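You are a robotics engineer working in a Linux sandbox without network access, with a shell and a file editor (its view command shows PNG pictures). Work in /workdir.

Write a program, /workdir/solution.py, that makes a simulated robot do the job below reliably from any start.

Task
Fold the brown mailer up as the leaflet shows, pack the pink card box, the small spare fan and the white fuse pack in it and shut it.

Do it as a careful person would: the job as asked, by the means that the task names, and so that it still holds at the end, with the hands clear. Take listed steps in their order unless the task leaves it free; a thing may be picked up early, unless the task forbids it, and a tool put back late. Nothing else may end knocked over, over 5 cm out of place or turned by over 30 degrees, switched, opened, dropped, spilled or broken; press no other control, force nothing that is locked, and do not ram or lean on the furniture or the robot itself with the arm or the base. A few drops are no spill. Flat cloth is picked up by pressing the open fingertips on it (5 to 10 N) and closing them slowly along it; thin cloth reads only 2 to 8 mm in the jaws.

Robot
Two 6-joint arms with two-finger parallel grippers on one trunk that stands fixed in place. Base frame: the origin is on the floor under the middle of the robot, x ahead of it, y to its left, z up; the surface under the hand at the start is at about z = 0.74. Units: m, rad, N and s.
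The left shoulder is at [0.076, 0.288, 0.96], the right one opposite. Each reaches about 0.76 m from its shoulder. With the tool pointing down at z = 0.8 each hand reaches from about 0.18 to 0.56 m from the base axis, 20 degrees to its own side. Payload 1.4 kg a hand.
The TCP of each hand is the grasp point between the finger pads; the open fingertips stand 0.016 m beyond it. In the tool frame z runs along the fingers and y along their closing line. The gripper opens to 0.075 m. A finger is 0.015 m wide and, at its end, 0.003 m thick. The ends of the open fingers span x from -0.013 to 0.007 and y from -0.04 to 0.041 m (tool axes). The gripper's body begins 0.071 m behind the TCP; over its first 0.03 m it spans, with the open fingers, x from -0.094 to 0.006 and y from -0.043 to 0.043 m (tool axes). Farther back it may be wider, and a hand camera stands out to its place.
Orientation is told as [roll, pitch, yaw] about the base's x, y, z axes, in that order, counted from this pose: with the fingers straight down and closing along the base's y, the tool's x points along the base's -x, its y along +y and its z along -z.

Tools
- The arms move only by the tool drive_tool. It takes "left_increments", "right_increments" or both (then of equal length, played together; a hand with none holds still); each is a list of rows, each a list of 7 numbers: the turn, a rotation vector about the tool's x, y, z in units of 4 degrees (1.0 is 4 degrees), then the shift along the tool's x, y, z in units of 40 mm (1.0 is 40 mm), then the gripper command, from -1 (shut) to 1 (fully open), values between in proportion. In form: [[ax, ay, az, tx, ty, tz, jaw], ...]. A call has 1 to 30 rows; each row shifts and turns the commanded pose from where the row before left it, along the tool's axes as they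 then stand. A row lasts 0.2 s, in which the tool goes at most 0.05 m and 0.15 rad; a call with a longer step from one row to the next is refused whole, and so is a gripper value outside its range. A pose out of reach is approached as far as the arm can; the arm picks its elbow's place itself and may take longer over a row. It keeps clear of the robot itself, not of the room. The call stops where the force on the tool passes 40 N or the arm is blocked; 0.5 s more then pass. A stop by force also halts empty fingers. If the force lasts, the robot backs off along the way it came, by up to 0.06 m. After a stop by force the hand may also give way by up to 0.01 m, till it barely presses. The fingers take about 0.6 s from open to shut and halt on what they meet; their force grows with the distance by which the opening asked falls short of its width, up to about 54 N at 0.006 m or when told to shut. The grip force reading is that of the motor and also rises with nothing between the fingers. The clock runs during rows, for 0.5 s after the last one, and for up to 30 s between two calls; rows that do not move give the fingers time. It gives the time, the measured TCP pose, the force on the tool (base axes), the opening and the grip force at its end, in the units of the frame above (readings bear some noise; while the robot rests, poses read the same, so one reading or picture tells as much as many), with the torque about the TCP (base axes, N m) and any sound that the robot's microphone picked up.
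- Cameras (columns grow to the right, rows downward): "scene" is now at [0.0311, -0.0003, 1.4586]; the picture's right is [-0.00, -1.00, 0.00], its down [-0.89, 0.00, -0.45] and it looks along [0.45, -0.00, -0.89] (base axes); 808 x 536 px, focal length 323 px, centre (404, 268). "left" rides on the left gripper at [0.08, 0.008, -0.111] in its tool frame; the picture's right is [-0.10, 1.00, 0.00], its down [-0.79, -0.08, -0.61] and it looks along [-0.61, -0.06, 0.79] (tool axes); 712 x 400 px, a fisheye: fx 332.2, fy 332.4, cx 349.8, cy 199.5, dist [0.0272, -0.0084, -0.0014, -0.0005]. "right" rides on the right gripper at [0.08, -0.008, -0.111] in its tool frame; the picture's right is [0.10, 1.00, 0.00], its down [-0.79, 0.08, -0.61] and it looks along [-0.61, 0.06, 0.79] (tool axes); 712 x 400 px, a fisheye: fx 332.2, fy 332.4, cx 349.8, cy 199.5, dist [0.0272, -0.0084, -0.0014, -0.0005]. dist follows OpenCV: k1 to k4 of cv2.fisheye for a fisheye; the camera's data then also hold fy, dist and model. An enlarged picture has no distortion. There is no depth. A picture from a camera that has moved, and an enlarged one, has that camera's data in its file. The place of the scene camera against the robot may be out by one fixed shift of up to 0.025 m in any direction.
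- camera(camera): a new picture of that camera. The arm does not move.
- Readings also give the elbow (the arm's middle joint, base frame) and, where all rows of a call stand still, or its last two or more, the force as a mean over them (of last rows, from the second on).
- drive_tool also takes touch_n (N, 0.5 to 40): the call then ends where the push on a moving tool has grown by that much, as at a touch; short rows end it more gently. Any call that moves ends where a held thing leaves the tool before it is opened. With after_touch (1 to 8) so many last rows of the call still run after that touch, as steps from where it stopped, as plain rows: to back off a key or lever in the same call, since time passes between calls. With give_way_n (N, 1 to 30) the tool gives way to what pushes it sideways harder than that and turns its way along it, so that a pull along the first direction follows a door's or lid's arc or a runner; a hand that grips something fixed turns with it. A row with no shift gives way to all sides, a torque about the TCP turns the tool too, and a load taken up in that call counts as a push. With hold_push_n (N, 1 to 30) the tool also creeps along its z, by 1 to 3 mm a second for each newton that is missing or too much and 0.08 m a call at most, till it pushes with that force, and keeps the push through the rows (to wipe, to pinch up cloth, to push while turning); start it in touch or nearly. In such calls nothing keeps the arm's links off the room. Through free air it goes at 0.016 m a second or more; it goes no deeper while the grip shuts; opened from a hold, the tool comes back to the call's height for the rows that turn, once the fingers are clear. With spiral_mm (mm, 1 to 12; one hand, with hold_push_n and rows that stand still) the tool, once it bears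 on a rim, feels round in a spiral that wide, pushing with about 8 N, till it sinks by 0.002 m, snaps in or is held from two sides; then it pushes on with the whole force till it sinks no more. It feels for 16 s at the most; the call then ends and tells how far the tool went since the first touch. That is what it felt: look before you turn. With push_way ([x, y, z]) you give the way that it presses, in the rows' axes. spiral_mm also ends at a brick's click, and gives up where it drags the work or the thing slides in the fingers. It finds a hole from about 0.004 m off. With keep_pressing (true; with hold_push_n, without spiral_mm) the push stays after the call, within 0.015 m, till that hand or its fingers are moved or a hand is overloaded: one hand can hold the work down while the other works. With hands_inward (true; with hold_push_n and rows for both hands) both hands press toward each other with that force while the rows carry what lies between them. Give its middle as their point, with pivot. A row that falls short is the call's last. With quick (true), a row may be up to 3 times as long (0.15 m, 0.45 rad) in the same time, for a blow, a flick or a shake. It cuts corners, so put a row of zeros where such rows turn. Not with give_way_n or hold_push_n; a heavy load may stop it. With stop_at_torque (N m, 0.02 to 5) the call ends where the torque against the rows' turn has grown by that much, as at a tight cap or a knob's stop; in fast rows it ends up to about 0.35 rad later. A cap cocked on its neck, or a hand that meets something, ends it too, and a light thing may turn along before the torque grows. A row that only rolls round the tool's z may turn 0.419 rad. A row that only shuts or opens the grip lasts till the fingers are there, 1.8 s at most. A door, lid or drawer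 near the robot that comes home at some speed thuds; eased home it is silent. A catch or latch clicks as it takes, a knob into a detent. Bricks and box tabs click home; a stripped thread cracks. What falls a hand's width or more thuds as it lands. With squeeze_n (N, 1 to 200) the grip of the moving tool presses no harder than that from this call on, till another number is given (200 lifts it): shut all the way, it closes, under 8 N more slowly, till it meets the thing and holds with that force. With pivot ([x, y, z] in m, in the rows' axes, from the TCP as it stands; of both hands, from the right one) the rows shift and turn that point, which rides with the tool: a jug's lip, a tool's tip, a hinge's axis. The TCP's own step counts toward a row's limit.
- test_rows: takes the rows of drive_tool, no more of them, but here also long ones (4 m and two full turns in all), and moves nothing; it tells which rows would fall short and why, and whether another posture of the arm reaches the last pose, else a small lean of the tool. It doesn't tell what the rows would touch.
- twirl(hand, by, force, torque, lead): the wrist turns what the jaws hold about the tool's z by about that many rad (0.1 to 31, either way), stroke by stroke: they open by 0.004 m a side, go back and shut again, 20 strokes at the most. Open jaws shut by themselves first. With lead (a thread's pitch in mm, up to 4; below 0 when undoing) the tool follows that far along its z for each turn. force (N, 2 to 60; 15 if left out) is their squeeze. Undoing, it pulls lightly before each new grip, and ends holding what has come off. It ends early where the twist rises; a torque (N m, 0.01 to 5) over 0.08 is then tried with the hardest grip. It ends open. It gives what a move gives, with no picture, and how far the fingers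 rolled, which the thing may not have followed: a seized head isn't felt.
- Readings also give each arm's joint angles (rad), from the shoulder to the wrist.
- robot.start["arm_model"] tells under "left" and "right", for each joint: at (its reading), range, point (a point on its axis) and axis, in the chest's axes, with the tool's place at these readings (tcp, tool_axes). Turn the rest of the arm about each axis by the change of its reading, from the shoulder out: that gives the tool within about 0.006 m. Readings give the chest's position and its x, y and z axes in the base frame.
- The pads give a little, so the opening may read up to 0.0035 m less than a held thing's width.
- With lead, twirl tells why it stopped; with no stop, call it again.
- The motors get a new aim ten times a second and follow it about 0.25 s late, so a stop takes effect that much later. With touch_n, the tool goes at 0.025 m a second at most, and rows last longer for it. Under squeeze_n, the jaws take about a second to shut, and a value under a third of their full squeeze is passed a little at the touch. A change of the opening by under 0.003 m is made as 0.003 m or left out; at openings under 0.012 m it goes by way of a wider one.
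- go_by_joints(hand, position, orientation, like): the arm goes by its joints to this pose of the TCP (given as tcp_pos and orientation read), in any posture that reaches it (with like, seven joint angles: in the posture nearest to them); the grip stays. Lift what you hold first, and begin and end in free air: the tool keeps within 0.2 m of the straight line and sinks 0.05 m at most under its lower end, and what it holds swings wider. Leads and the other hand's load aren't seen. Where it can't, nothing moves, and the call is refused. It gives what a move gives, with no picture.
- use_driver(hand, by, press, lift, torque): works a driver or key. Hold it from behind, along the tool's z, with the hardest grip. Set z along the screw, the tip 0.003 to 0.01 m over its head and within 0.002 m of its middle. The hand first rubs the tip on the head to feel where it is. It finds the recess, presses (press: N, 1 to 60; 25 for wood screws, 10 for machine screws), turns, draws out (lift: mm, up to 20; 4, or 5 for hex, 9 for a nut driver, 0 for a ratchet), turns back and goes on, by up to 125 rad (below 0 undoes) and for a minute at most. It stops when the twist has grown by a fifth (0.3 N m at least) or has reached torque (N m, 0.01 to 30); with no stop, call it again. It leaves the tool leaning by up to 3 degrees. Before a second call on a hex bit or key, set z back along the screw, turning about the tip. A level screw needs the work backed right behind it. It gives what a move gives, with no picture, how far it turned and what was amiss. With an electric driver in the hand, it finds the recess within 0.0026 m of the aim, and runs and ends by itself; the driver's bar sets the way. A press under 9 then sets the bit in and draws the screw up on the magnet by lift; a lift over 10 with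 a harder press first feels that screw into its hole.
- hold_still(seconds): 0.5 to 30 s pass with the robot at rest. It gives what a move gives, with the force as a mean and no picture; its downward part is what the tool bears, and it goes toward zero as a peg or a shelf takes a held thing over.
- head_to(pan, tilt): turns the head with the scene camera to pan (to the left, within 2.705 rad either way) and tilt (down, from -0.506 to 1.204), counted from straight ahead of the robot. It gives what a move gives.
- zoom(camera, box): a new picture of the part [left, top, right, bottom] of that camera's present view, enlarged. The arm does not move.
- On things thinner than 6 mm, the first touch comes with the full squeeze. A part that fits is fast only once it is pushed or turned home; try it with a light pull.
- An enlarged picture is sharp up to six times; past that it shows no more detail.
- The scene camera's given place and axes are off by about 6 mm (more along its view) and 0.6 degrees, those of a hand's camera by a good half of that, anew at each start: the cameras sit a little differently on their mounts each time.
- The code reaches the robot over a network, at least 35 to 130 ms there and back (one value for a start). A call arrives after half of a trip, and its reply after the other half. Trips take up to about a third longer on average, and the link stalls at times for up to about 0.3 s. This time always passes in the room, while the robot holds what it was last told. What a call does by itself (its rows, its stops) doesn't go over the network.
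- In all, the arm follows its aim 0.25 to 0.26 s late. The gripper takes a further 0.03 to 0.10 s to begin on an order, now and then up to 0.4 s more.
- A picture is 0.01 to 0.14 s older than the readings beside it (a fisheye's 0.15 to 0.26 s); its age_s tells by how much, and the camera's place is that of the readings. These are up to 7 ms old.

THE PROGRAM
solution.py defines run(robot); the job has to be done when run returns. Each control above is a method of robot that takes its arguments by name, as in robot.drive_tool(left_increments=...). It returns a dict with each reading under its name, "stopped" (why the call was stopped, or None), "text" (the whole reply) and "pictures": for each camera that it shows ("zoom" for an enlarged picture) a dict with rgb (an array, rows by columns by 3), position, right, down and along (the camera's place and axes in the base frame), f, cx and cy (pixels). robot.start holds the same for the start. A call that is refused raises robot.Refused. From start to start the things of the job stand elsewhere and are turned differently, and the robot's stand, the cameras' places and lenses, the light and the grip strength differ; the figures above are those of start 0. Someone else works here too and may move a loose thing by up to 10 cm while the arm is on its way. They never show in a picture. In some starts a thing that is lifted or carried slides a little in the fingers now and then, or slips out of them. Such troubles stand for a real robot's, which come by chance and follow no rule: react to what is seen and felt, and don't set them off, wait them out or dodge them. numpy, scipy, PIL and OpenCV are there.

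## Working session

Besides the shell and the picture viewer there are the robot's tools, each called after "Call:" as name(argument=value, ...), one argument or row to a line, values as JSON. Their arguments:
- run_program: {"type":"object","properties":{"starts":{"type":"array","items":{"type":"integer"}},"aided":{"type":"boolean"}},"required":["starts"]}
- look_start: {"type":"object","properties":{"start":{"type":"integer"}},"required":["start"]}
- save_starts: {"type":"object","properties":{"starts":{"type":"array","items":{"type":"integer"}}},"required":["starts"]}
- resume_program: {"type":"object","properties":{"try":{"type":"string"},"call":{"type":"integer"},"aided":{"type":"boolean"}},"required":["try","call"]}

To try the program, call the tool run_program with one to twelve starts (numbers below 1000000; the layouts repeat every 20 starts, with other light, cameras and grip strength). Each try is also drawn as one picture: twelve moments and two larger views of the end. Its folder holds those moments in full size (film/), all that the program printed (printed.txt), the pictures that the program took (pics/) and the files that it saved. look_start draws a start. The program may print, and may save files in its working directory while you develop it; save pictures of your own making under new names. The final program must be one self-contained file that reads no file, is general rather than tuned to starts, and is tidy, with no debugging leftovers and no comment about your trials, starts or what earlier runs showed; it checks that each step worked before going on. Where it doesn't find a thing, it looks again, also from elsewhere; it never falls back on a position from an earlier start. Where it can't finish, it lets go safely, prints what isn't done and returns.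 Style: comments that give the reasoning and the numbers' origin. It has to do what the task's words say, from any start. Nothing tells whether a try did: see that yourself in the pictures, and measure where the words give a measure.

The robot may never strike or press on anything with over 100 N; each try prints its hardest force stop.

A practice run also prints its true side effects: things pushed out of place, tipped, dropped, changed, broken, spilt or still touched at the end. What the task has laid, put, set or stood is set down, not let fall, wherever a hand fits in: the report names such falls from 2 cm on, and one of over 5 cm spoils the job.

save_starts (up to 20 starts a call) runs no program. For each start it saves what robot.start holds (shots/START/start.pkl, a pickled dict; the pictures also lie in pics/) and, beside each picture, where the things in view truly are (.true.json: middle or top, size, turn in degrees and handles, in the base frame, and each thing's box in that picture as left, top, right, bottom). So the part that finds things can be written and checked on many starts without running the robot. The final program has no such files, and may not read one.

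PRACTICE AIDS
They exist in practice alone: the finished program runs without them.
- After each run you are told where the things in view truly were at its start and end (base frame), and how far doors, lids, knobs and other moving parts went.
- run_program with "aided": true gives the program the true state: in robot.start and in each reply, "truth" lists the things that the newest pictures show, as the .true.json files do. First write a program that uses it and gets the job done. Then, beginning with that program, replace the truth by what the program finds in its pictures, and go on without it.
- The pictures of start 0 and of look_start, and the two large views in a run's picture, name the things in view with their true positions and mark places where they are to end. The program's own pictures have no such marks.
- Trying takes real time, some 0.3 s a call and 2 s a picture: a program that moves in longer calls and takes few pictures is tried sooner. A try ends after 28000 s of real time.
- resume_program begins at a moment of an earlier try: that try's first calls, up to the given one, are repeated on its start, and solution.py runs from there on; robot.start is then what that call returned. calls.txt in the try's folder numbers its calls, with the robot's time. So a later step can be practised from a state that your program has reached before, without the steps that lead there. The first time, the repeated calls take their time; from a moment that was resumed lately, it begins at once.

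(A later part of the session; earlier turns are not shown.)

Call:
run_program(
  starts=[29,1,40,43,47,48,50,53,54,56,55,45],
  aided=true,
)

```text
start 29: the program ran to its end; ended at 1505 s after 543 calls; force stops 0; side effects: none; picture: runs/086_start29/film.png
truly, at the start (base frame, m): brown mailer middle [0.414, -0.111, 0.741], turned -77.0 degrees; pink card box middle [0.468, -0.408, 0.748], turned 129.0 degrees; brown mailer inside top [0.418, -0.11, 0.743], turned -77.0 degrees; small spare fan middle [0.421, 0.352, 0.748], turned -177.0 degrees; white fuse pack middle [0.573, -0.284, 0.748], turned 74.0 degrees; brown mailer left front ear middle [0.311, -0.024, 0.741], turned to -0.0 degrees (shut 90.0, open 0.0); brown mailer right front ear middle [0.359, -0.234, 0.741], turned to -0.0 degrees (shut 90.0, open 0.0); brown mailer left inner wall middle [0.372, 0.073, 0.741], turned to -0.0 degrees (shut 90.0, open 0.0); brown mailer left wall top middle [0.38, 0.04, 0.741], turned to -0.0 degrees (shut 90.0, open 0.0); brown mailer left outer wall middle [0.388, 0.006, 0.741], turned to -0.0 degrees (shut 90.0, open 0.0); brown mailer front wall middle [0.334, -0.129, 0.741], turned to 0.0 degrees (shut 90.0, open 0.0); brown mailer right outer wall middle [0.441, -0.228, 0.741], turned to -0.0 degrees (shut 90.0, open 0.0); brown mailer right wall top middle [0.449, -0.262, 0.741], turned to -0.0 degrees (shut 90.0, open 0.0); brown mailer right inner wall middle [0.456, -0.295, 0.741], turned to -0.0 degrees (shut 90.0, open 0.0); brown mailer left back ear middle [0.47, 0.012, 0.741], turned to 0.0 degrees (shut 90.0, open 0.0); brown mailer right back ear middle [0.518, -0.197, 0.741], turned to 0.0 degrees (shut 90.0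, open 0.0)
truly, at the end (base frame, m): brown mailer middle [0.465, 0.015, 0.741], turned -135.0 degrees; small spare fan middle [0.495, 0.043, 0.751], turned -45.0 degrees
truly, parts that move: brown mailer left front ear turns from 90 (shut) to 0 (open) degrees: -0 at the start, -7.9 to 157.8 on the way, 89.5 at the end; brown mailer right front ear turns from 90 (shut) to 0 (open) degrees: -0 at the start, -7.9 to 155 on the way, 89.5 at the end; brown mailer left inner wall turns from 90 (shut) to 0 (open) degrees: -0 at the start, -0 to 110.5 on the way, 98.2 at the end; brown mailer left wall top turns from 90 (shut) to 0 (open) degrees: -0 at the start, -0 to 99.2 on the way, 81.1 at the end; brown mailer left outer wall turns from 90 (shut) to 0 (open) degrees: -0 at the start, -0 to 90.4 on the way, 89.6 at the end; brown mailer front wall turns from 90 (shut) to 0 (open) degrees: 0 at the start, 0 to 138.7 on the way, 89.2 at the end; brown mailer right outer wall turns from 90 (shut) to 0 (open) degrees: -0 at the start, -0 to 90.4 on the way, 89.6 at the end; brown mailer right wall top turns from 90 (shut) to 0 (open) degrees: -0 at the start, -0 to 99.3 on the way, 80.8 at the end

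start 1: the program ran to its end; ended at 1571 s after 603 calls; force stops 0; side effects: none; picture: runs/086_start1/film.png
truly, at the start (base frame, m): brown mailer middle [0.552, -0.088, 0.741], turned 70.0 degrees; pink card box middle [0.397, -0.379, 0.748], turned -32.0 degrees; brown mailer inside top [0.548, -0.087, 0.743], turned 70.0 degrees; small spare fan middle [0.401, 0.22, 0.748], turned -72.0 degrees; brown mailer tuck flap middle [0.324, -0.007, 0.741], turned to -0.0 degrees (shut 90.0, open 0.0); brown mailer lid middle [0.397, -0.033, 0.741], turned to -0.0 degrees (shut 90.0, open 0.0); brown mailer left lid wing middle [0.364, -0.127, 0.741], turned to 0.0 degrees (shut 90.0, open 0.0); brown mailer right lid wing middle [0.431, 0.061, 0.741], turned to 0.0 degrees (shut 90.0, open 0.0); brown mailer left back ear middle [0.439, -0.162, 0.741], turned to 0.0 degrees (shut 90.0, open 0.0); brown mailer left inner wall middle [0.489, -0.266, 0.741], turned to -0.0 degrees (shut 90.0, open 0.0); brown mailer left wall top middle [0.501, -0.234, 0.741], turned to -0.0 degrees (shut 90.0, open 0.0); brown mailer left outer wall middle [0.512, -0.201, 0.741], turned to -0.0 degrees (shut 90.0, open 0.0); brown mailer back wall middle [0.474, -0.06, 0.741], turned to -0.0 degrees (shut 90.0, open 0.0); brown mailer right back ear middle [0.511, 0.041, 0.741], turned to 0.0 degrees (shut 90.0, open 0.0); brown mailer left front ear middle [0.593, -0.216, 0.741], turned to -0.0 degrees (shut 90.0, open 0.0); brown mailer right outer wall middle [0.592, 0.025, 0.741], turned to -0.0 degrees (shut 90.0, open 0.0)
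truly, at the end (base frame, m): brown mailer middle [0.453, 0.004, 0.741], turned -138.0 degrees; small spare fan middle [0.48, 0.029, 0.751], turned 42.0 degrees
truly, parts that move: brown mailer tuck flap turns from 90 (shut) to 0 (open) degrees: -0 at the start, -0 to 128.7 on the way, 88.1 at the end; brown mailer lid turns from 90 (shut) to 0 (open) degrees: -0 at the start, -60.3 to 91.5 on the way, 91.4 at the end; brown mailer left lid wing turns from 90 (shut) to 0 (open) degrees: 0 at the start, -1.4 to 147 on the way, 89.1 at the end; brown mailer right lid wing turns from 90 (shut) to 0 (open) degrees: 0 at the start, 0 to 148.3 on the way, 89.1 at the end; brown mailer left back ear turns from 90 (shut) to 0 (open) degrees: 0 at the start, -69.3 to 144.6 on the way, 89.4 at the end; brown mailer left inner wall turns from 90 (shut) to 0 (open) degrees: -0 at the start, -1.6 to 111.2 on the way, 98.1 at the end; brown mailer left wall top turns from 90 (shut) to 0 (open) degrees: -0 at the start, -1.6 to 99.2 on the way, 81.2 at the end; brown mailer left outer wall turns from 90 (shut) to 0 (open) degrees: -0 at the start, -0.2 to 90.4 on the way, 89.6 at the end

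start 40: the program ran to its end; ended at 1411 s after 525 calls; force stops 0; side effects: none; picture: runs/086_start40/film.png
truly, at the start (base frame, m): brown mailer middle [0.323, -0.016, 0.741], turned -94.0 degrees; pink card box middle [0.43, -0.286, 0.748], turned 121.0 degrees; brown mailer inside top [0.327, -0.016, 0.743], turned -94.0 degrees; small spare fan middle [0.427, 0.31, 0.748], turned -158.0 degrees; white fuse pack middle [0.508, -0.228, 0.748], turned 112.0 degrees; brown mailer left outer wall middle [0.331, 0.104, 0.741], turned to -0.0 degrees (shut 90.0, open 0.0); brown mailer right inner wall middle [0.311, -0.204, 0.741], turned to -0.0 degrees (shut 90.0, open 0.0); brown mailer right wall top middle [0.313, -0.171, 0.741], turned to -0.0 degrees (shut 90.0, open 0.0); brown mailer left wall top middle [0.333, 0.138, 0.741], turned to -0.0 degrees (shut 90.0, open 0.0); brown mailer right outer wall middle [0.316, -0.136, 0.741], turned to -0.0 degrees (shut 90.0, open 0.0); brown mailer left front ear middle [0.249, 0.096, 0.741], turned to -0.0 degrees (shut 90.0, open 0.0); brown mailer left back ear middle [0.412, 0.086, 0.741], turned to 0.0 degrees (shut 90.0, open 0.0); brown mailer right back ear middle [0.398, -0.129, 0.741], turned to 0.0 degrees (shut 90.0, open 0.0); brown mailer left inner wall middle [0.335, 0.172, 0.741], turned to -0.0 degrees (shut 90.0, open 0.0); brown mailer front wall middle [0.241, -0.011, 0.741], turned to -0.0 degrees (shut 90.0, open 0.0); brown mailer back wall middle [0.406, -0.021, 0.741], turned to -0.0 degrees (shut 90.0, open 0.0)
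truly, at the end (base frame, m): brown mailer middle [0.45, 0.005, 0.741], turned -136.0 degrees; pink card box middle [0.441, 0.001, 0.751], turned 134.0 degrees; small spare fan middle [0.475, 0.035, 0.751], turned -46.0 degrees
truly, parts that move: brown mailer left outer wall turns from 90 (shut) to 0 (open) degrees: -0 at the start, -0 to 90.4 on the way, 89.6 at the end; brown mailer right inner wall turns from 90 (shut) to 0 (open) degrees: -0 at the start, -0 to 110.4 on the way, 98.1 at the end; brown mailer right wall top turns from 90 (shut) to 0 (open) degrees: -0 at the start, -0 to 99.1 on the way, 81.1 at the end; brown mailer left wall top turns from 90 (shut) to 0 (open) degrees: -0 at the start, -0 to 99.2 on the way, 80.8 at the end; brown mailer right outer wall turns from 90 (shut) to 0 (open) degrees: -0 at the start, -0 to 90.3 on the way, 89.6 at the end; brown mailer left front ear turns from 90 (shut) to 0 (open) degrees: -0 at the start, -8.6 to 158 on the way, 89.5 at the end; brown mailer left back ear turns from 90 (shut) to 0 (open) degrees: 0 at the start, -61.9 to 146.2 on the way, 89.5 at the end; brown mailer right back ear turns from 90 (shut) to 0 (open) degrees: 0 at the start, -61.9 to 144.4 on the way, 89.4 at the end

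start 43: the program ran to its end; ended at 1452 s after 558 calls; force stops 0; side effects: none; picture: runs/086_start43/film.png
truly, at the start (base frame, m): brown mailer middle [0.374, 0.048, 0.741], turned -145.0 degrees; pink card box middle [0.598, -0.217, 0.748], turned -46.0 degrees; brown mailer inside top [0.376, 0.045, 0.743], turned -145.0 degrees; small spare fan middle [0.437, 0.296, 0.748], turned -111.0 degrees; white fuse pack middle [0.377, -0.276, 0.748], turned 155.0 degrees; brown mailer front wall middle [0.327, 0.116, 0.741], turned to 0.0 degrees (shut 90.0, open 0.0); brown mailer right front ear middle [0.239, 0.054, 0.741], turned to -0.0 degrees (shut 90.0, open 0.0); brown mailer left front ear middle [0.416, 0.176, 0.741], turned to -0.0 degrees (shut 90.0, open 0.0); brown mailer right outer wall middle [0.275, -0.02, 0.741], turned to -0.0 degrees (shut 90.0, open 0.0); brown mailer right back ear middle [0.332, -0.08, 0.741], turned to 0.0 degrees (shut 90.0, open 0.0); brown mailer left outer wall middle [0.472, 0.116, 0.741], turned to -0.0 degrees (shut 90.0, open 0.0); brown mailer right lid wing middle [0.385, -0.144, 0.741], turned to 0.0 degrees (shut 90.0, open 0.0); brown mailer back wall middle [0.421, -0.021, 0.741], turned to -0.0 degrees (shut 90.0, open 0.0); brown mailer right wall top middle [0.246, -0.04, 0.741], turned to -0.0 degrees (shut 90.0, open 0.0); brown mailer right inner wall middle [0.219, -0.06, 0.741], turned to -0.0 degrees (shut 90.0, open 0.0); brown mailer left wall top middle [0.501, 0.136, 0.741], turned to -0.0 degrees (shut 90.0, open 0.0)
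truly, at the end (base frame, m): brown mailer middle [0.448, 0.005, 0.741], turned -134.0 degrees; small spare fan middle [0.477, 0.033, 0.751], turned -45.0 degrees
truly, parts that move: brown mailer front wall turns from 90 (shut) to 0 (open) degrees: 0 at the start, 0 to 138.6 on the way, 89.2 at the end; brown mailer right front ear turns from 90 (shut) to 0 (open) degrees: -0 at the start, -7.7 to 157.4 on the way, 89.5 at the end; brown mailer left front ear turns from 90 (shut) to 0 (open) degrees: -0 at the start, -7.7 to 154.9 on the way, 89.5 at the end; brown mailer right outer wall turns from 90 (shut) to 0 (open) degrees: -0 at the start, -0 to 90.4 on the way, 89.6 at the end; brown mailer right back ear turns from 90 (shut) to 0 (open) degrees: 0 at the start, -43.2 to 148.1 on the way, 89.4 at the end; brown mailer left outer wall turns from 90 (shut) to 0 (open) degrees: -0 at the start, -0 to 90.3 on the way, 89.6 at the end; brown mailer right lid wing turns from 90 (shut) to 0 (open) degrees: 0 at the start, -0.2 to 149.4 on the way, 89.1 at the end; brown mailer back wall turns from 90 (shut) to 0 (open) degrees: -0 at the start, -0 to 146.4 on the way, 91.2 at the end

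start 47: the program ran to its end; ended at 1389 s after 512 calls; force stops 0; side effects: none; picture: runs/086_start47/film.png
truly, at the start (base frame, m): brown mailer middle [0.471, -0.017, 0.741], turned -84.0 degrees; pink card box middle [0.396, -0.326, 0.748], turned 34.0 degrees; brown mailer inside top [0.475, -0.017, 0.743], turned -84.0 degrees; small spare fan middle [0.555, 0.193, 0.748], turned 56.0 degrees; white fuse pack middle [0.508, -0.331, 0.748], turned 91.0 degrees; brown mailer left front ear middle [0.379, 0.082, 0.741], turned to -0.0 degrees (shut 90.0, open 0.0); brown mailer left wall top middle [0.455, 0.137, 0.741], turned to -0.0 degrees (shut 90.0, open 0.0); brown mailer left outer wall middle [0.459, 0.102, 0.741], turned to -0.0 degrees (shut 90.0, open 0.0); brown mailer left inner wall middle [0.451, 0.171, 0.741], turned to -0.0 degrees (shut 90.0, open 0.0); brown mailer front wall middle [0.389, -0.026, 0.741], turned to 0.0 degrees (shut 90.0, open 0.0); brown mailer left back ear middle [0.541, 0.098, 0.741], turned to 0.0 degrees (shut 90.0, open 0.0); brown mailer right front ear middle [0.401, -0.132, 0.741], turned to -0.0 degrees (shut 90.0, open 0.0); brown mailer back wall middle [0.554, -0.008, 0.741], turned to -0.0 degrees (shut 90.0, open 0.0); brown mailer right outer wall middle [0.483, -0.136, 0.741], turned to -0.0 degrees (shut 90.0, open 0.0); brown mailer left lid wing middle [0.624, 0.099, 0.741], turned to 0.0 degrees (shut 90.0, open 0.0); brown mailer right wall top middle [0.487, -0.171, 0.741], turned to -0.0 degrees (shut 90.0, open 0.0)
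truly, at the end (base frame, m): brown mailer middle [0.457, 0.007, 0.741], turned -137.0 degrees; small spare fan middle [0.488, 0.037, 0.751], turned -135.0 degrees
truly, parts that move: brown mailer left front ear turns from 90 (shut) to 0 (open) degrees: -0 at the start, -7.6 to 152.1 on the way, 89.5 at the end; brown mailer left wall top turns from 90 (shut) to 0 (open) degrees: -0 at the start, -0 to 99.2 on the way, 81.1 at the end; brown mailer left outer wall turns from 90 (shut) to 0 (open) degrees: -0 at the start, -0 to 90.4 on the way, 89.6 at the end; brown mailer left inner wall turns from 90 (shut) to 0 (open) degrees: -0 at the start, -0 to 110.3 on the way, 98.2 at the end; brown mailer front wall turns from 90 (shut) to 0 (open) degrees: 0 at the start, 0 to 138.6 on the way, 89.2 at the end; brown mailer left back ear turns from 90 (shut) to 0 (open) degrees: 0 at the start, -59 to 145.2 on the way, 89.5 at the end; brown mailer right front ear turns from 90 (shut) to 0 (open) degrees: -0 at the start, -7.6 to 153.6 on the way, 89.5 at the end; brown mailer back wall turns from 90 (shut) to 0 (open) degrees: -0 at the start, -0 to 147.6 on the way, 91.2 at the end

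start 48: the program ran to its end; ended at 1382 s after 511 calls; force stops 0; side effects: none; picture: runs/086_start48/film.png
truly, at the start (base frame, m): brown mailer middle [0.384, -0.037, 0.741], turned -81.0 degrees; pink card box middle [0.515, -0.38, 0.748], turned -46.0 degrees; brown mailer inside top [0.388, -0.036, 0.743], turned -81.0 degrees; small spare fan middle [0.302, 0.217, 0.748], turned -66.0 degrees; white fuse pack middle [0.579, -0.209, 0.748], turned 3.0 degrees; brown mailer left outer wall middle [0.364, 0.082, 0.741], turned to -0.0 degrees (shut 90.0, open 0.0); brown mailer left front ear middle [0.286, 0.056, 0.741], turned to -0.0 degrees (shut 90.0, open 0.0); brown mailer left wall top middle [0.359, 0.116, 0.741], turned to -0.0 degrees (shut 90.0, open 0.0); brown mailer right front ear middle [0.321, -0.156, 0.741], turned to -0.0 degrees (shut 90.0, open 0.0); brown mailer right wall top middle [0.41, -0.189, 0.741], turned to -0.0 degrees (shut 90.0, open 0.0); brown mailer left inner wall middle [0.353, 0.15, 0.741], turned to -0.0 degrees (shut 90.0, open 0.0); brown mailer right inner wall middle [0.415, -0.223, 0.741], turned to -0.0 degrees (shut 90.0, open 0.0); brown mailer right outer wall middle [0.404, -0.155, 0.741], turned to -0.0 degrees (shut 90.0, open 0.0); brown mailer left back ear middle [0.447, 0.083, 0.741], turned to 0.0 degrees (shut 90.0, open 0.0); brown mailer front wall middle [0.303, -0.05, 0.741], turned to 0.0 degrees (shut 90.0, open 0.0); brown mailer back wall middle [0.466, -0.023, 0.741], turned to -0.0 degrees (shut 90.0, open 0.0)
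truly, at the end (base frame, m): brown mailer middle [0.462, 0.01, 0.741], turned -136.0 degrees; small spare fan middle [0.493, 0.038, 0.751], turned 45.0 degrees
truly, parts that move: brown mailer left outer wall turns from 90 (shut) to 0 (open) degrees: -0 at the start, -0 to 90.3 on the way, 89.6 at the end; brown mailer left front ear turns from 90 (shut) to 0 (open) degrees: -0 at the start, -9.6 to 149.5 on the way, 89.5 at the end; brown mailer left wall top turns from 90 (shut) to 0 (open) degrees: -0 at the start, -0 to 99.2 on the way, 81.2 at the end; brown mailer right front ear turns from 90 (shut) to 0 (open) degrees: -0 at the start, -9.6 to 156.7 on the way, 89.5 at the end; brown mailer right wall top turns from 90 (shut) to 0 (open) degrees: -0 at the start, -0 to 96 on the way, 81.7 at the end; brown mailer left inner wall turns from 90 (shut) to 0 (open) degrees: -0 at the start, -0 to 110.1 on the way, 98.1 at the end; brown mailer right inner wall turns from 90 (shut) to 0 (open) degrees: -0 at the start, -0 to 110 on the way, 97.6 at the end; brown mailer right outer wall turns from 90 (shut) to 0 (open) degrees: -0 at the start, -0 to 90.4 on the way, 89.6 at the end

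start 50: the program ran to its end; ended at 1372 s after 514 calls; force stops 0; side effects: none; picture: runs/086_start50/film.png
truly, at the start (base frame, m): brown mailer middle [0.425, -0.063, 0.741], turned -75.0 degrees; pink card box middle [0.544, -0.311, 0.748], turned 26.0 degrees; brown mailer inside top [0.429, -0.062, 0.743], turned -75.0 degrees; small spare fan middle [0.388, 0.278, 0.748], turned -22.0 degrees; white fuse pack middle [0.4, -0.336, 0.748], turned -26.0 degrees; brown mailer left front ear middle [0.318, 0.019, 0.741], turned to -0.0 degrees (shut 90.0, open 0.0); brown mailer left outer wall middle [0.394, 0.053, 0.741], turned to -0.0 degrees (shut 90.0, open 0.0); brown mailer left wall top middle [0.385, 0.086, 0.741], turned to -0.0 degrees (shut 90.0, open 0.0); brown mailer left inner wall middle [0.376, 0.119, 0.741], turned to -0.0 degrees (shut 90.0, open 0.0); brown mailer front wall middle [0.345, -0.085, 0.741], turned to 0.0 degrees (shut 90.0, open 0.0); brown mailer left back ear middle [0.476, 0.062, 0.741], turned to 0.0 degrees (shut 90.0, open 0.0); brown mailer right front ear middle [0.374, -0.188, 0.741], turned to -0.0 degrees (shut 90.0, open 0.0); brown mailer back wall middle [0.505, -0.042, 0.741], turned to -0.0 degrees (shut 90.0, open 0.0); brown mailer right outer wall middle [0.456, -0.179, 0.741], turned to -0.0 degrees (shut 90.0, open 0.0); brown mailer right wall top middle [0.465, -0.213, 0.741], turned to -0.0 degrees (shut 90.0, open 0.0); brown mailer right inner wall middle [0.474, -0.245, 0.741], turned to -0.0 degrees (shut 90.0, open 0.0)
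truly, at the end (base frame, m): brown mailer middle [0.447, 0.008, 0.741], turned -134.0 degrees; small spare fan middle [0.475, 0.039, 0.751], turned 46.0 degrees
truly, parts that move: brown mailer left front ear turns from 90 (shut) to 0 (open) degrees: -0 at the start, -9.4 to 156.7 on the way, 89.5 at the end; brown mailer left outer wall turns from 90 (shut) to 0 (open) degrees: -0 at the start, -0 to 90.4 on the way, 89.6 at the end; brown mailer left wall top turns from 90 (shut) to 0 (open) degrees: -0 at the start, -0 to 99.3 on the way, 80.6 at the end; brown mailer left inner wall turns from 90 (shut) to 0 (open) degrees: -0 at the start, -0 to 112.2 on the way, 98.6 at the end; brown mailer front wall turns from 90 (shut) to 0 (open) degrees: 0 at the start, 0 to 139.4 on the way, 89.2 at the end; brown mailer left back ear turns from 90 (shut) to 0 (open) degrees: 0 at the start, -45 to 139.6 on the way, 89.5 at the end; brown mailer right front ear turns from 90 (shut) to 0 (open) degrees: -0 at the start, -9.4 to 156.7 on the way, 89.5 at the end; brown mailer back wall turns from 90 (shut) to 0 (open) degrees: -0 at the start, -0 to 152.4 on the way, 91.2 at the end

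start 53: the program ran to its end; ended at 1403 s after 518 calls; force stops 0; side effects: none; picture: runs/086_start53/film.png
truly, at the start (base frame, m): brown mailer middle [0.462, 0.12, 0.741], turned -54.0 degrees; pink card box middle [0.534, -0.304, 0.748], turned -148.0 degrees; brown mailer inside top [0.465, 0.123, 0.743], turned -54.0 degrees; small spare fan middle [0.424, 0.35, 0.748], turned 7.0 degrees; white fuse pack middle [0.563, -0.18, 0.748], turned 31.0 degrees; brown mailer left front ear middle [0.333, 0.16, 0.741], turned to -0.0 degrees (shut 90.0, open 0.0); brown mailer right front ear middle [0.459, -0.014, 0.741], turned to -0.0 degrees (shut 90.0, open 0.0); brown mailer front wall middle [0.395, 0.072, 0.741], turned to 0.0 degrees (shut 90.0, open 0.0); brown mailer left outer wall middle [0.391, 0.218, 0.741], turned to -0.0 degrees (shut 90.0, open 0.0); brown mailer left wall top middle [0.371, 0.246, 0.741], turned to -0.0 degrees (shut 90.0, open 0.0); brown mailer left inner wall middle [0.351, 0.273, 0.741], turned to -0.0 degrees (shut 90.0, open 0.0); brown mailer left back ear middle [0.465, 0.255, 0.741], turned to 0.0 degrees (shut 90.0, open 0.0); brown mailer right outer wall middle [0.532, 0.023, 0.741], turned to -0.0 degrees (shut 90.0, open 0.0); brown mailer right wall top middle [0.553, -0.005, 0.741], turned to -0.0 degrees (shut 90.0, open 0.0); brown mailer right inner wall middle [0.573, -0.032, 0.741], turned to -0.0 degrees (shut 90.0, open 0.0); brown mailer back wall middle [0.529, 0.169, 0.741], turned to -0.0 degrees (shut 90.0, open 0.0)
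truly, at the end (base frame, m): brown mailer middle [0.453, 0.007, 0.741], turned -136.0 degrees; small spare fan middle [0.482, 0.037, 0.751], turned 133.0 degrees
truly, parts that move: brown mailer left front ear turns from 90 (shut) to 0 (open) degrees: -0 at the start, -6.1 to 156 on the way, 89.5 at the end; brown mailer right front ear turns from 90 (shut) to 0 (open) degrees: -0 at the start, -6.1 to 155.5 on the way, 89.5 at the end; brown mailer front wall turns from 90 (shut) to 0 (open) degrees: 0 at the start, 0 to 137.9 on the way, 89.2 at the end; brown mailer left outer wall turns from 90 (shut) to 0 (open) degrees: -0 at the start, -0 to 90 on the way, 89.6 at the end; brown mailer left wall top turns from 90 (shut) to 0 (open) degrees: -0 at the start, -0 to 98.8 on the way, 80.6 at the end; brown mailer left inner wall turns from 90 (shut) to 0 (open) degrees: -0 at the start, -0 to 110.9 on the way, 98.7 at the end; brown mailer left back ear turns from 90 (shut) to 0 (open) degrees: 0 at the start, -38.7 to 145.4 on the way, 89.5 at the end; brown mailer right outer wall turns from 90 (shut) to 0 (open) degrees: -0 at the start, -0.1 to 90.4 on the way, 89.6 at the end

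start 54: the program ran to its end; ended at 1503 s after 689 calls; force stops 0; side effects: none; picture: runs/086_start54/film.png
truly, at the start (base frame, m): brown mailer middle [0.473, 0.036, 0.741], turned -71.0 degrees; pink card box middle [0.447, -0.193, 0.748], turned -81.0 degrees; brown mailer inside top [0.477, 0.037, 0.743], turned -71.0 degrees; small spare fan middle [0.485, 0.354, 0.748], turned 115.0 degrees; white fuse pack middle [0.53, -0.262, 0.748], turned -170.0 degrees; brown mailer left front ear middle [0.361, 0.11, 0.741], turned to -0.0 degrees (shut 90.0, open 0.0); brown mailer right front ear middle [0.432, -0.093, 0.741], turned to -0.0 degrees (shut 90.0, open 0.0); brown mailer front wall middle [0.395, 0.008, 0.741], turned to 0.0 degrees (shut 90.0, open 0.0); brown mailer left outer wall middle [0.433, 0.149, 0.741], turned to -0.0 degrees (shut 90.0, open 0.0); brown mailer left wall top middle [0.422, 0.182, 0.741], turned to -0.0 degrees (shut 90.0, open 0.0); brown mailer left inner wall middle [0.41, 0.214, 0.741], turned to -0.0 degrees (shut 90.0, open 0.0); brown mailer right outer wall middle [0.513, -0.077, 0.741], turned to -0.0 degrees (shut 90.0, open 0.0); brown mailer left back ear middle [0.514, 0.165, 0.741], turned to 0.0 degrees (shut 90.0, open 0.0); brown mailer right wall top middle [0.525, -0.11, 0.741], turned to -0.0 degrees (shut 90.0, open 0.0); brown mailer right inner wall middle [0.536, -0.142, 0.741], turned to -0.0 degrees (shut 90.0, open 0.0); brown mailer back wall middle [0.552, 0.064, 0.741], turned to -0.0 degrees (shut 90.0, open 0.0)
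truly, at the end (base frame, m): brown mailer middle [0.473, 0.036, 0.741], turned -71.0 degrees; pink card box middle [0.447, -0.193, 0.748], turned -81.0 degrees; brown mailer inside top [0.477, 0.037, 0.743], turned -71.0 degrees; small spare fan middle [0.485, 0.354, 0.748], turned 115.0 degrees; white fuse pack middle [0.53, -0.262, 0.748], turned -170.0 degrees; brown mailer left inner wall middle [0.41, 0.214, 0.741], turned to -0.0 degrees (shut 90.0, open 0.0); brown mailer left wall top middle [0.422, 0.182, 0.741], turned to -0.0 degrees (shut 90.0, open 0.0); brown mailer left outer wall middle [0.433, 0.149, 0.741], turned to -0.0 degrees (shut 90.0, open 0.0); brown mailer left front ear middle [0.361, 0.11, 0.741], turned to -0.0 degrees (shut 90.0, open 0.0)
truly, parts that move: brown mailer left front ear turns from 90 (shut) to 0 (open) degrees: -0 at the start, -0 to -0 on the way, -0 at the end; brown mailer right front ear turns from 90 (shut) to 0 (open) degrees: -0 at the start, -0 to -0 on the way, -0 at the end; brown mailer front wall turns from 90 (shut) to 0 (open) degrees: 0 at the start, 0 to 0 on the way, 0 at the end; brown mailer left outer wall turns from 90 (shut) to 0 (open) degrees: -0 at the start, -0 to -0 on the way, -0 at the end; brown mailer left wall top turns from 90 (shut) to 0 (open) degrees: -0 at the start, -0 to -0 on the way, -0 at the end; brown mailer left inner wall turns from 90 (shut) to 0 (open) degrees: -0 at the start, -0 to -0 on the way, -0 at the end; brown mailer right outer wall turns from 90 (shut) to 0 (open) degrees: -0 at the start, -0 to -0 on the way, -0 at the end; brown mailer left back ear turns from 90 (shut) to 0 (open) degrees: 0 at the start, 0 to 0 on the way, 0 at the end
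Stopped (too few pictures show the blank). Not done: look round and calibrate the arms, move the things out of the way, fold the front wall, crease the back wall, fold the back wall, fold the right side, fold the left side, pack the pink card box, pack the small spare fan, pack the white fuse pack, fold the right wing, fold the left wing, bend the tuck, shut the lid

start 56: the program ran to its end; ended at 1535 s after 591 calls; force stops 1, the hardest at 40 N; side effects: none; picture: runs/086_start56/film.png
truly, at the start (base frame, m): brown mailer middle [0.477, 0.015, 0.741], turned -111.0 degrees; pink card box middle [0.579, -0.493, 0.748], turned -32.0 degrees; brown mailer inside top [0.481, 0.014, 0.743], turned -111.0 degrees; small spare fan middle [0.49, 0.289, 0.748], turned -99.0 degrees; white fuse pack middle [0.424, -0.379, 0.748], turned -107.0 degrees; brown mailer right inner wall middle [0.408, -0.16, 0.741], turned to -0.0 degrees (shut 90.0, open 0.0); brown mailer right wall top middle [0.42, -0.129, 0.741], turned to -0.0 degrees (shut 90.0, open 0.0); brown mailer right outer wall middle [0.433, -0.096, 0.741], turned to -0.0 degrees (shut 90.0, open 0.0); brown mailer right front ear middle [0.362, -0.055, 0.741], turned to -0.0 degrees (shut 90.0, open 0.0); brown mailer right back ear middle [0.513, -0.115, 0.741], turned to 0.0 degrees (shut 90.0, open 0.0); brown mailer right lid wing middle [0.593, -0.138, 0.741], turned to 0.0 degrees (shut 90.0, open 0.0); brown mailer front wall middle [0.4, 0.046, 0.741], turned to 0.0 degrees (shut 90.0, open 0.0); brown mailer left front ear middle [0.44, 0.145, 0.741], turned to -0.0 degrees (shut 90.0, open 0.0); brown mailer back wall middle [0.554, -0.015, 0.741], turned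 to -0.0 degrees (shut 90.0, open 0.0); brown mailer left inner wall middle [0.546, 0.191, 0.741], turned to -0.0 degrees (shut 90.0, open 0.0); brown mailer lid middle [0.63, -0.045, 0.741], turned to -0.0 degrees (shut 90.0, open 0.0)
truly, at the end (base frame, m): brown mailer middle [0.462, 0.013, 0.741], turned -135.0 degrees; pink card box middle [0.45, 0.012, 0.751], turned -45.0 degrees; small spare fan middle [0.489, 0.043, 0.751], turned -44.0 degrees
truly, parts that move: brown mailer right inner wall turns from 90 (shut) to 0 (open) degrees: -0 at the start, -0 to 112.2 on the way, 103 at the end; brown mailer right wall top turns from 90 (shut) to 0 (open) degrees: -0 at the start, -0 to 80.3 on the way, 76.2 at the end; brown mailer right outer wall turns from 90 (shut) to 0 (open) degrees: -0 at the start, -0 to 90.4 on the way, 89.7 at the end; brown mailer right front ear turns from 90 (shut) to 0 (open) degrees: -0 at the start, -5.4 to 155.6 on the way, 89.5 at the end; brown mailer right back ear turns from 90 (shut) to 0 (open) degrees: 0 at the start, -19.3 to 139.5 on the way, 89.5 at the end; brown mailer right lid wing turns from 90 (shut) to 0 (open) degrees: 0 at the start, -0.1 to 154.1 on the way, 90.2 at the end; brown mailer front wall turns from 90 (shut) to 0 (open) degrees: 0 at the start, 0 to 137.5 on the way, 89.2 at the end; brown mailer left front ear turns from 90 (shut) to 0 (open) degrees: -0 at the start, -5.4 to 156.6 on the way, 89.5 at the end

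start 55: the program ran to its end; ended at 882 s after 335 calls; force stops 1, the hardest at 40 N; side effects: none; picture: runs/086_start55/film.png
truly, at the start (base frame, m): brown mailer middle [0.503, -0.023, 0.741], turned 105.0 degrees; pink card box middle [0.444, -0.353, 0.748], turned -113.0 degrees; brown mailer inside top [0.5, -0.024, 0.743], turned 105.0 degrees; small spare fan middle [0.427, 0.279, 0.748], turned 68.0 degrees; white fuse pack middle [0.409, -0.243, 0.748], turned -173.0 degrees; brown mailer left lid wing middle [0.371, -0.163, 0.741], turned to 0.0 degrees (shut 90.0, open 0.0); brown mailer left back ear middle [0.453, -0.148, 0.741], turned to 0.0 degrees (shut 90.0, open 0.0); brown mailer tuck flap middle [0.27, -0.087, 0.741], turned to -0.0 degrees (shut 90.0, open 0.0); brown mailer lid middle [0.345, -0.067, 0.741], turned to -0.0 degrees (shut 90.0, open 0.0); brown mailer back wall middle [0.423, -0.045, 0.741], turned to -0.0 degrees (shut 90.0, open 0.0); brown mailer right lid wing middle [0.319, 0.03, 0.741], turned to 0.0 degrees (shut 90.0, open 0.0); brown mailer left outer wall middle [0.535, -0.139, 0.741], turned to -0.0 degrees (shut 90.0, open 0.0); brown mailer left wall top middle [0.544, -0.172, 0.741], turned to -0.0 degrees (shut 90.0, open 0.0); brown mailer left inner wall middle [0.553, -0.205, 0.741], turned to -0.0 degrees (shut 90.0, open 0.0); brown mailer right back ear middle [0.396, 0.059, 0.741], turned to 0.0 degrees (shut 90.0, open 0.0); brown mailer right inner wall middle [0.454, 0.159, 0.741], turned to -0.0 degrees (shut 90.0, open 0.0)
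truly, at the end (base frame, m): brown mailer middle [0.474, 0.047, 0.742], turned 171.0 degrees; pink card box middle [0.444, -0.353, 0.748], turned -113.0 degrees; brown mailer inside top [0.473, 0.043, 0.743], turned 171.0 degrees; small spare fan middle [0.409, 0.354, 0.748], turned 0.0 degrees; white fuse pack middle [0.4, -0.445, 0.748], turned 90.0 degrees; brown mailer tuck flap middle [0.435, -0.192, 0.742], turned to 0.1 degrees (shut 90.0, open 0.0); brown mailer right front ear middle [0.38, 0.144, 0.742], turned to 0.0 degrees (shut 90.0, open 0.0); brown mailer right lid wing middle [0.349, -0.1, 0.742], turned to 0.0 degrees (shut 90.0, open 0.0)
truly, parts that move: brown mailer left lid wing turns from 90 (shut) to 0 (open) degrees: 0 at the start, 0 to 0.5 on the way, 0.1 at the end; brown mailer left back ear turns from 90 (shut) to 0 (open) degrees: 0 at the start, 0 to 0.8 on the way, 0.1 at the end; brown mailer tuck flap turns from 90 (shut) to 0 (open) degrees: -0 at the start, -0 to 0.1 on the way, 0.1 at the end; brown mailer lid turns from 90 (shut) to 0 (open) degrees: -0 at the start, -0 to -0 on the way, 0 at the end; brown mailer back wall turns from 90 (shut) to 0 (open) degrees: -0 at the start, -0.1 to 0.1 on the way, 0.1 at the end; brown mailer right lid wing turns from 90 (shut) to 0 (open) degrees: 0 at the start, 0 to 0 on the way, 0 at the end; brown mailer left outer wall turns from 90 (shut) to 0 (open) degrees: -0 at the start, -0 to 0.1 on the way, 0.1 at the end; brown mailer left wall top turns from 90 (shut) to 0 (open) degrees: -0 at the start, -0 to 0.1 on the way, 0.1 at the end
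Stopped (the mailer does not look as it should). Not done: fold the front wall, crease the back wall, fold the back wall, fold the right side, fold the left side, pack the pink card box, pack the small spare fan, pack the white fuse pack, fold the right wing, fold the left wing, bend the tuck, shut the lid

start 45: the program ran to its end; ended at 1539 s after 583 calls; force stops 0; side effects: none; picture: runs/086_start45/film.png
truly, at the start (base frame, m): brown mailer middle [0.531, 0.004, 0.741], turned 63.0 degrees; pink card box middle [0.449, -0.449, 0.748], turned 75.0 degrees; brown mailer inside top [0.528, 0.006, 0.743], turned 63.0 degrees; small spare fan middle [0.471, 0.259, 0.748], turned -20.0 degrees; white fuse pack middle [0.481, -0.349, 0.748], turned 32.0 degrees; brown mailer left inner wall middle [0.446, -0.164, 0.741], turned to -0.0 degrees (shut 90.0, open 0.0); brown mailer left back ear middle [0.41, -0.055, 0.741], turned to 0.0 degrees (shut 90.0, open 0.0); brown mailer left lid wing middle [0.34, -0.011, 0.741], turned to 0.0 degrees (shut 90.0, open 0.0); brown mailer left wall top middle [0.462, -0.134, 0.741], turned to -0.0 degrees (shut 90.0, open 0.0); brown mailer left outer wall middle [0.477, -0.103, 0.741], turned to -0.0 degrees (shut 90.0, open 0.0); brown mailer left front ear middle [0.556, -0.129, 0.741], turned to -0.0 degrees (shut 90.0, open 0.0); brown mailer lid middle [0.385, 0.078, 0.741], turned to -0.0 degrees (shut 90.0, open 0.0); brown mailer back wall middle [0.457, 0.042, 0.741], turned to -0.0 degrees (shut 90.0, open 0.0); brown mailer tuck flap middle [0.315, 0.113, 0.741], turned to -0.0 degrees (shut 90.0, open 0.0); brown mailer right lid wing middle [0.43, 0.167, 0.741], turned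 to 0.0 degrees (shut 90.0, open 0.0); brown mailer front wall middle [0.605, -0.033, 0.741], turned to 0.0 degrees (shut 90.0, open 0.0)
truly, at the end (base frame, m): brown mailer middle [0.47, 0.015, 0.741], turned -134.0 degrees; small spare fan middle [0.501, 0.042, 0.751], turned 46.0 degrees
truly, parts that move: brown mailer left inner wall turns from 90 (shut) to 0 (open) degrees: -0 at the start, -0.2 to 110.4 on the way, 98.1 at the end; brown mailer left back ear turns from 90 (shut) to 0 (open) degrees: 0 at the start, -43.5 to 151.4 on the way, 89.4 at the end; brown mailer left lid wing turns from 90 (shut) to 0 (open) degrees: 0 at the start, -1.3 to 147.6 on the way, 89.1 at the end; brown mailer left wall top turns from 90 (shut) to 0 (open) degrees: -0 at the start, -0.1 to 99 on the way, 81.1 at the end; brown mailer left outer wall turns from 90 (shut) to 0 (open) degrees: -0 at the start, -0 to 90.4 on the way, 89.6 at the end; brown mailer left front ear turns from 90 (shut) to 0 (open) degrees: -0 at the start, -6.1 to 150.9 on the way, 89.5 at the end; brown mailer lid turns from 90 (shut) to 0 (open) degrees: -0 at the start, -52.8 to 91.5 on the way, 91.5 at the end; brown mailer back wall turns from 90 (shut) to 0 (open) degrees: -0 at the start, -0 to 146.2 on the way, 91.2 at the end
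```

```bash
cd /workdir; ls; ls src; wc -l src/*.py; ls -d *086* runs/*086* 2>/dev/null; cat lg.sh mk.sh
```

```text
build.py
cal.pkl
cal2.py
cal3.pkl
cal3.py
cal4.py
cal5.py
calfix.py
chk.py
chk0.py
d1.py
d2.py
d_.py
dev.py
e_.py
ed.py
ex0.py
exp.py
exp_close.py
exp_normal.py
final_.py
geo.py
kin.py
last.sh
lay.pkl
lg.sh
lib1.py
mk.sh
model.py
mont.py
motion.py
o1.txt
o2.txt
o3.txt
off.py
old
opt.py
pack.py
pics
plan0.py
runs
s1.py
s2.py
s3.py
s4.py
s5.py
see.py
shots
sim.py
solution.py
src
start0
steps.py
t1.py
t10.py
t11.py
t12.py
t2.py
t3.py
t4.py
t5.py
t6.py
t7.py
t8.py
t9.py
t_.py
v1
vdev.py
vis0.py
dev.py
exp.py
p1_kin.py
p2_model.py
p3_see.py
p4_motion.py
p5_cell.py
p6_slide.py
p7_fold.py
p8_pack.py
p9_job.py
    65 src/dev.py
     4 src/exp.py
   190 src/p1_kin.py
   179 src/p2_model.py
   252 src/p3_see.py
   286 src/p4_motion.py
   202 src/p5_cell.py
   196 src/p6_slide.py
   543 src/p7_fold.py
   189 src/p8_pack.py
    63 src/p9_job.py
  2169 total
runs/086_start1
runs/086_start29
runs/086_start40
runs/086_start43
runs/086_start45
runs/086_start47
runs/086_start48
runs/086_start50
runs/086_start53
runs/086_start54
runs/086_start55
runs/086_start56
# sh lg.sh RUN_start [from-pattern]
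grep -v -e '   search' -e '   fit' -e ' lag \[' runs/$1/log.txt | cut -c1-${W:-210} | sed -n "/${2:-.}/,\$p"
# sh mk.sh [run_start mark]  -> dev build of solution.py; with a mark embeds that checkpoint and prints the call to resume from
cat src/p[1-9]*.py src/dev.py src/exp.py > solution.py
if [ -n "$2" ]; then d=runs/$1; python3 - $d $2 <<'P'
import sys,zlib,base64
d,m=sys.argv[1:]; t=[float(l.split()[2]) for l in open(d+'/log.txt') if l.startswith('MARK '+m+' ')][0]
open('solution.py','a').write("CK=%r\n"%base64.b64encode(zlib.compress(open(f'{d}/ck_{m}.pkl','rb').read())).decode())
print(d,min(((abs(float(l.split()[1])-t),l.strip()) for l in open(d+'/calls.txt') if 'hold_still' in l))[1])
P
fi
```

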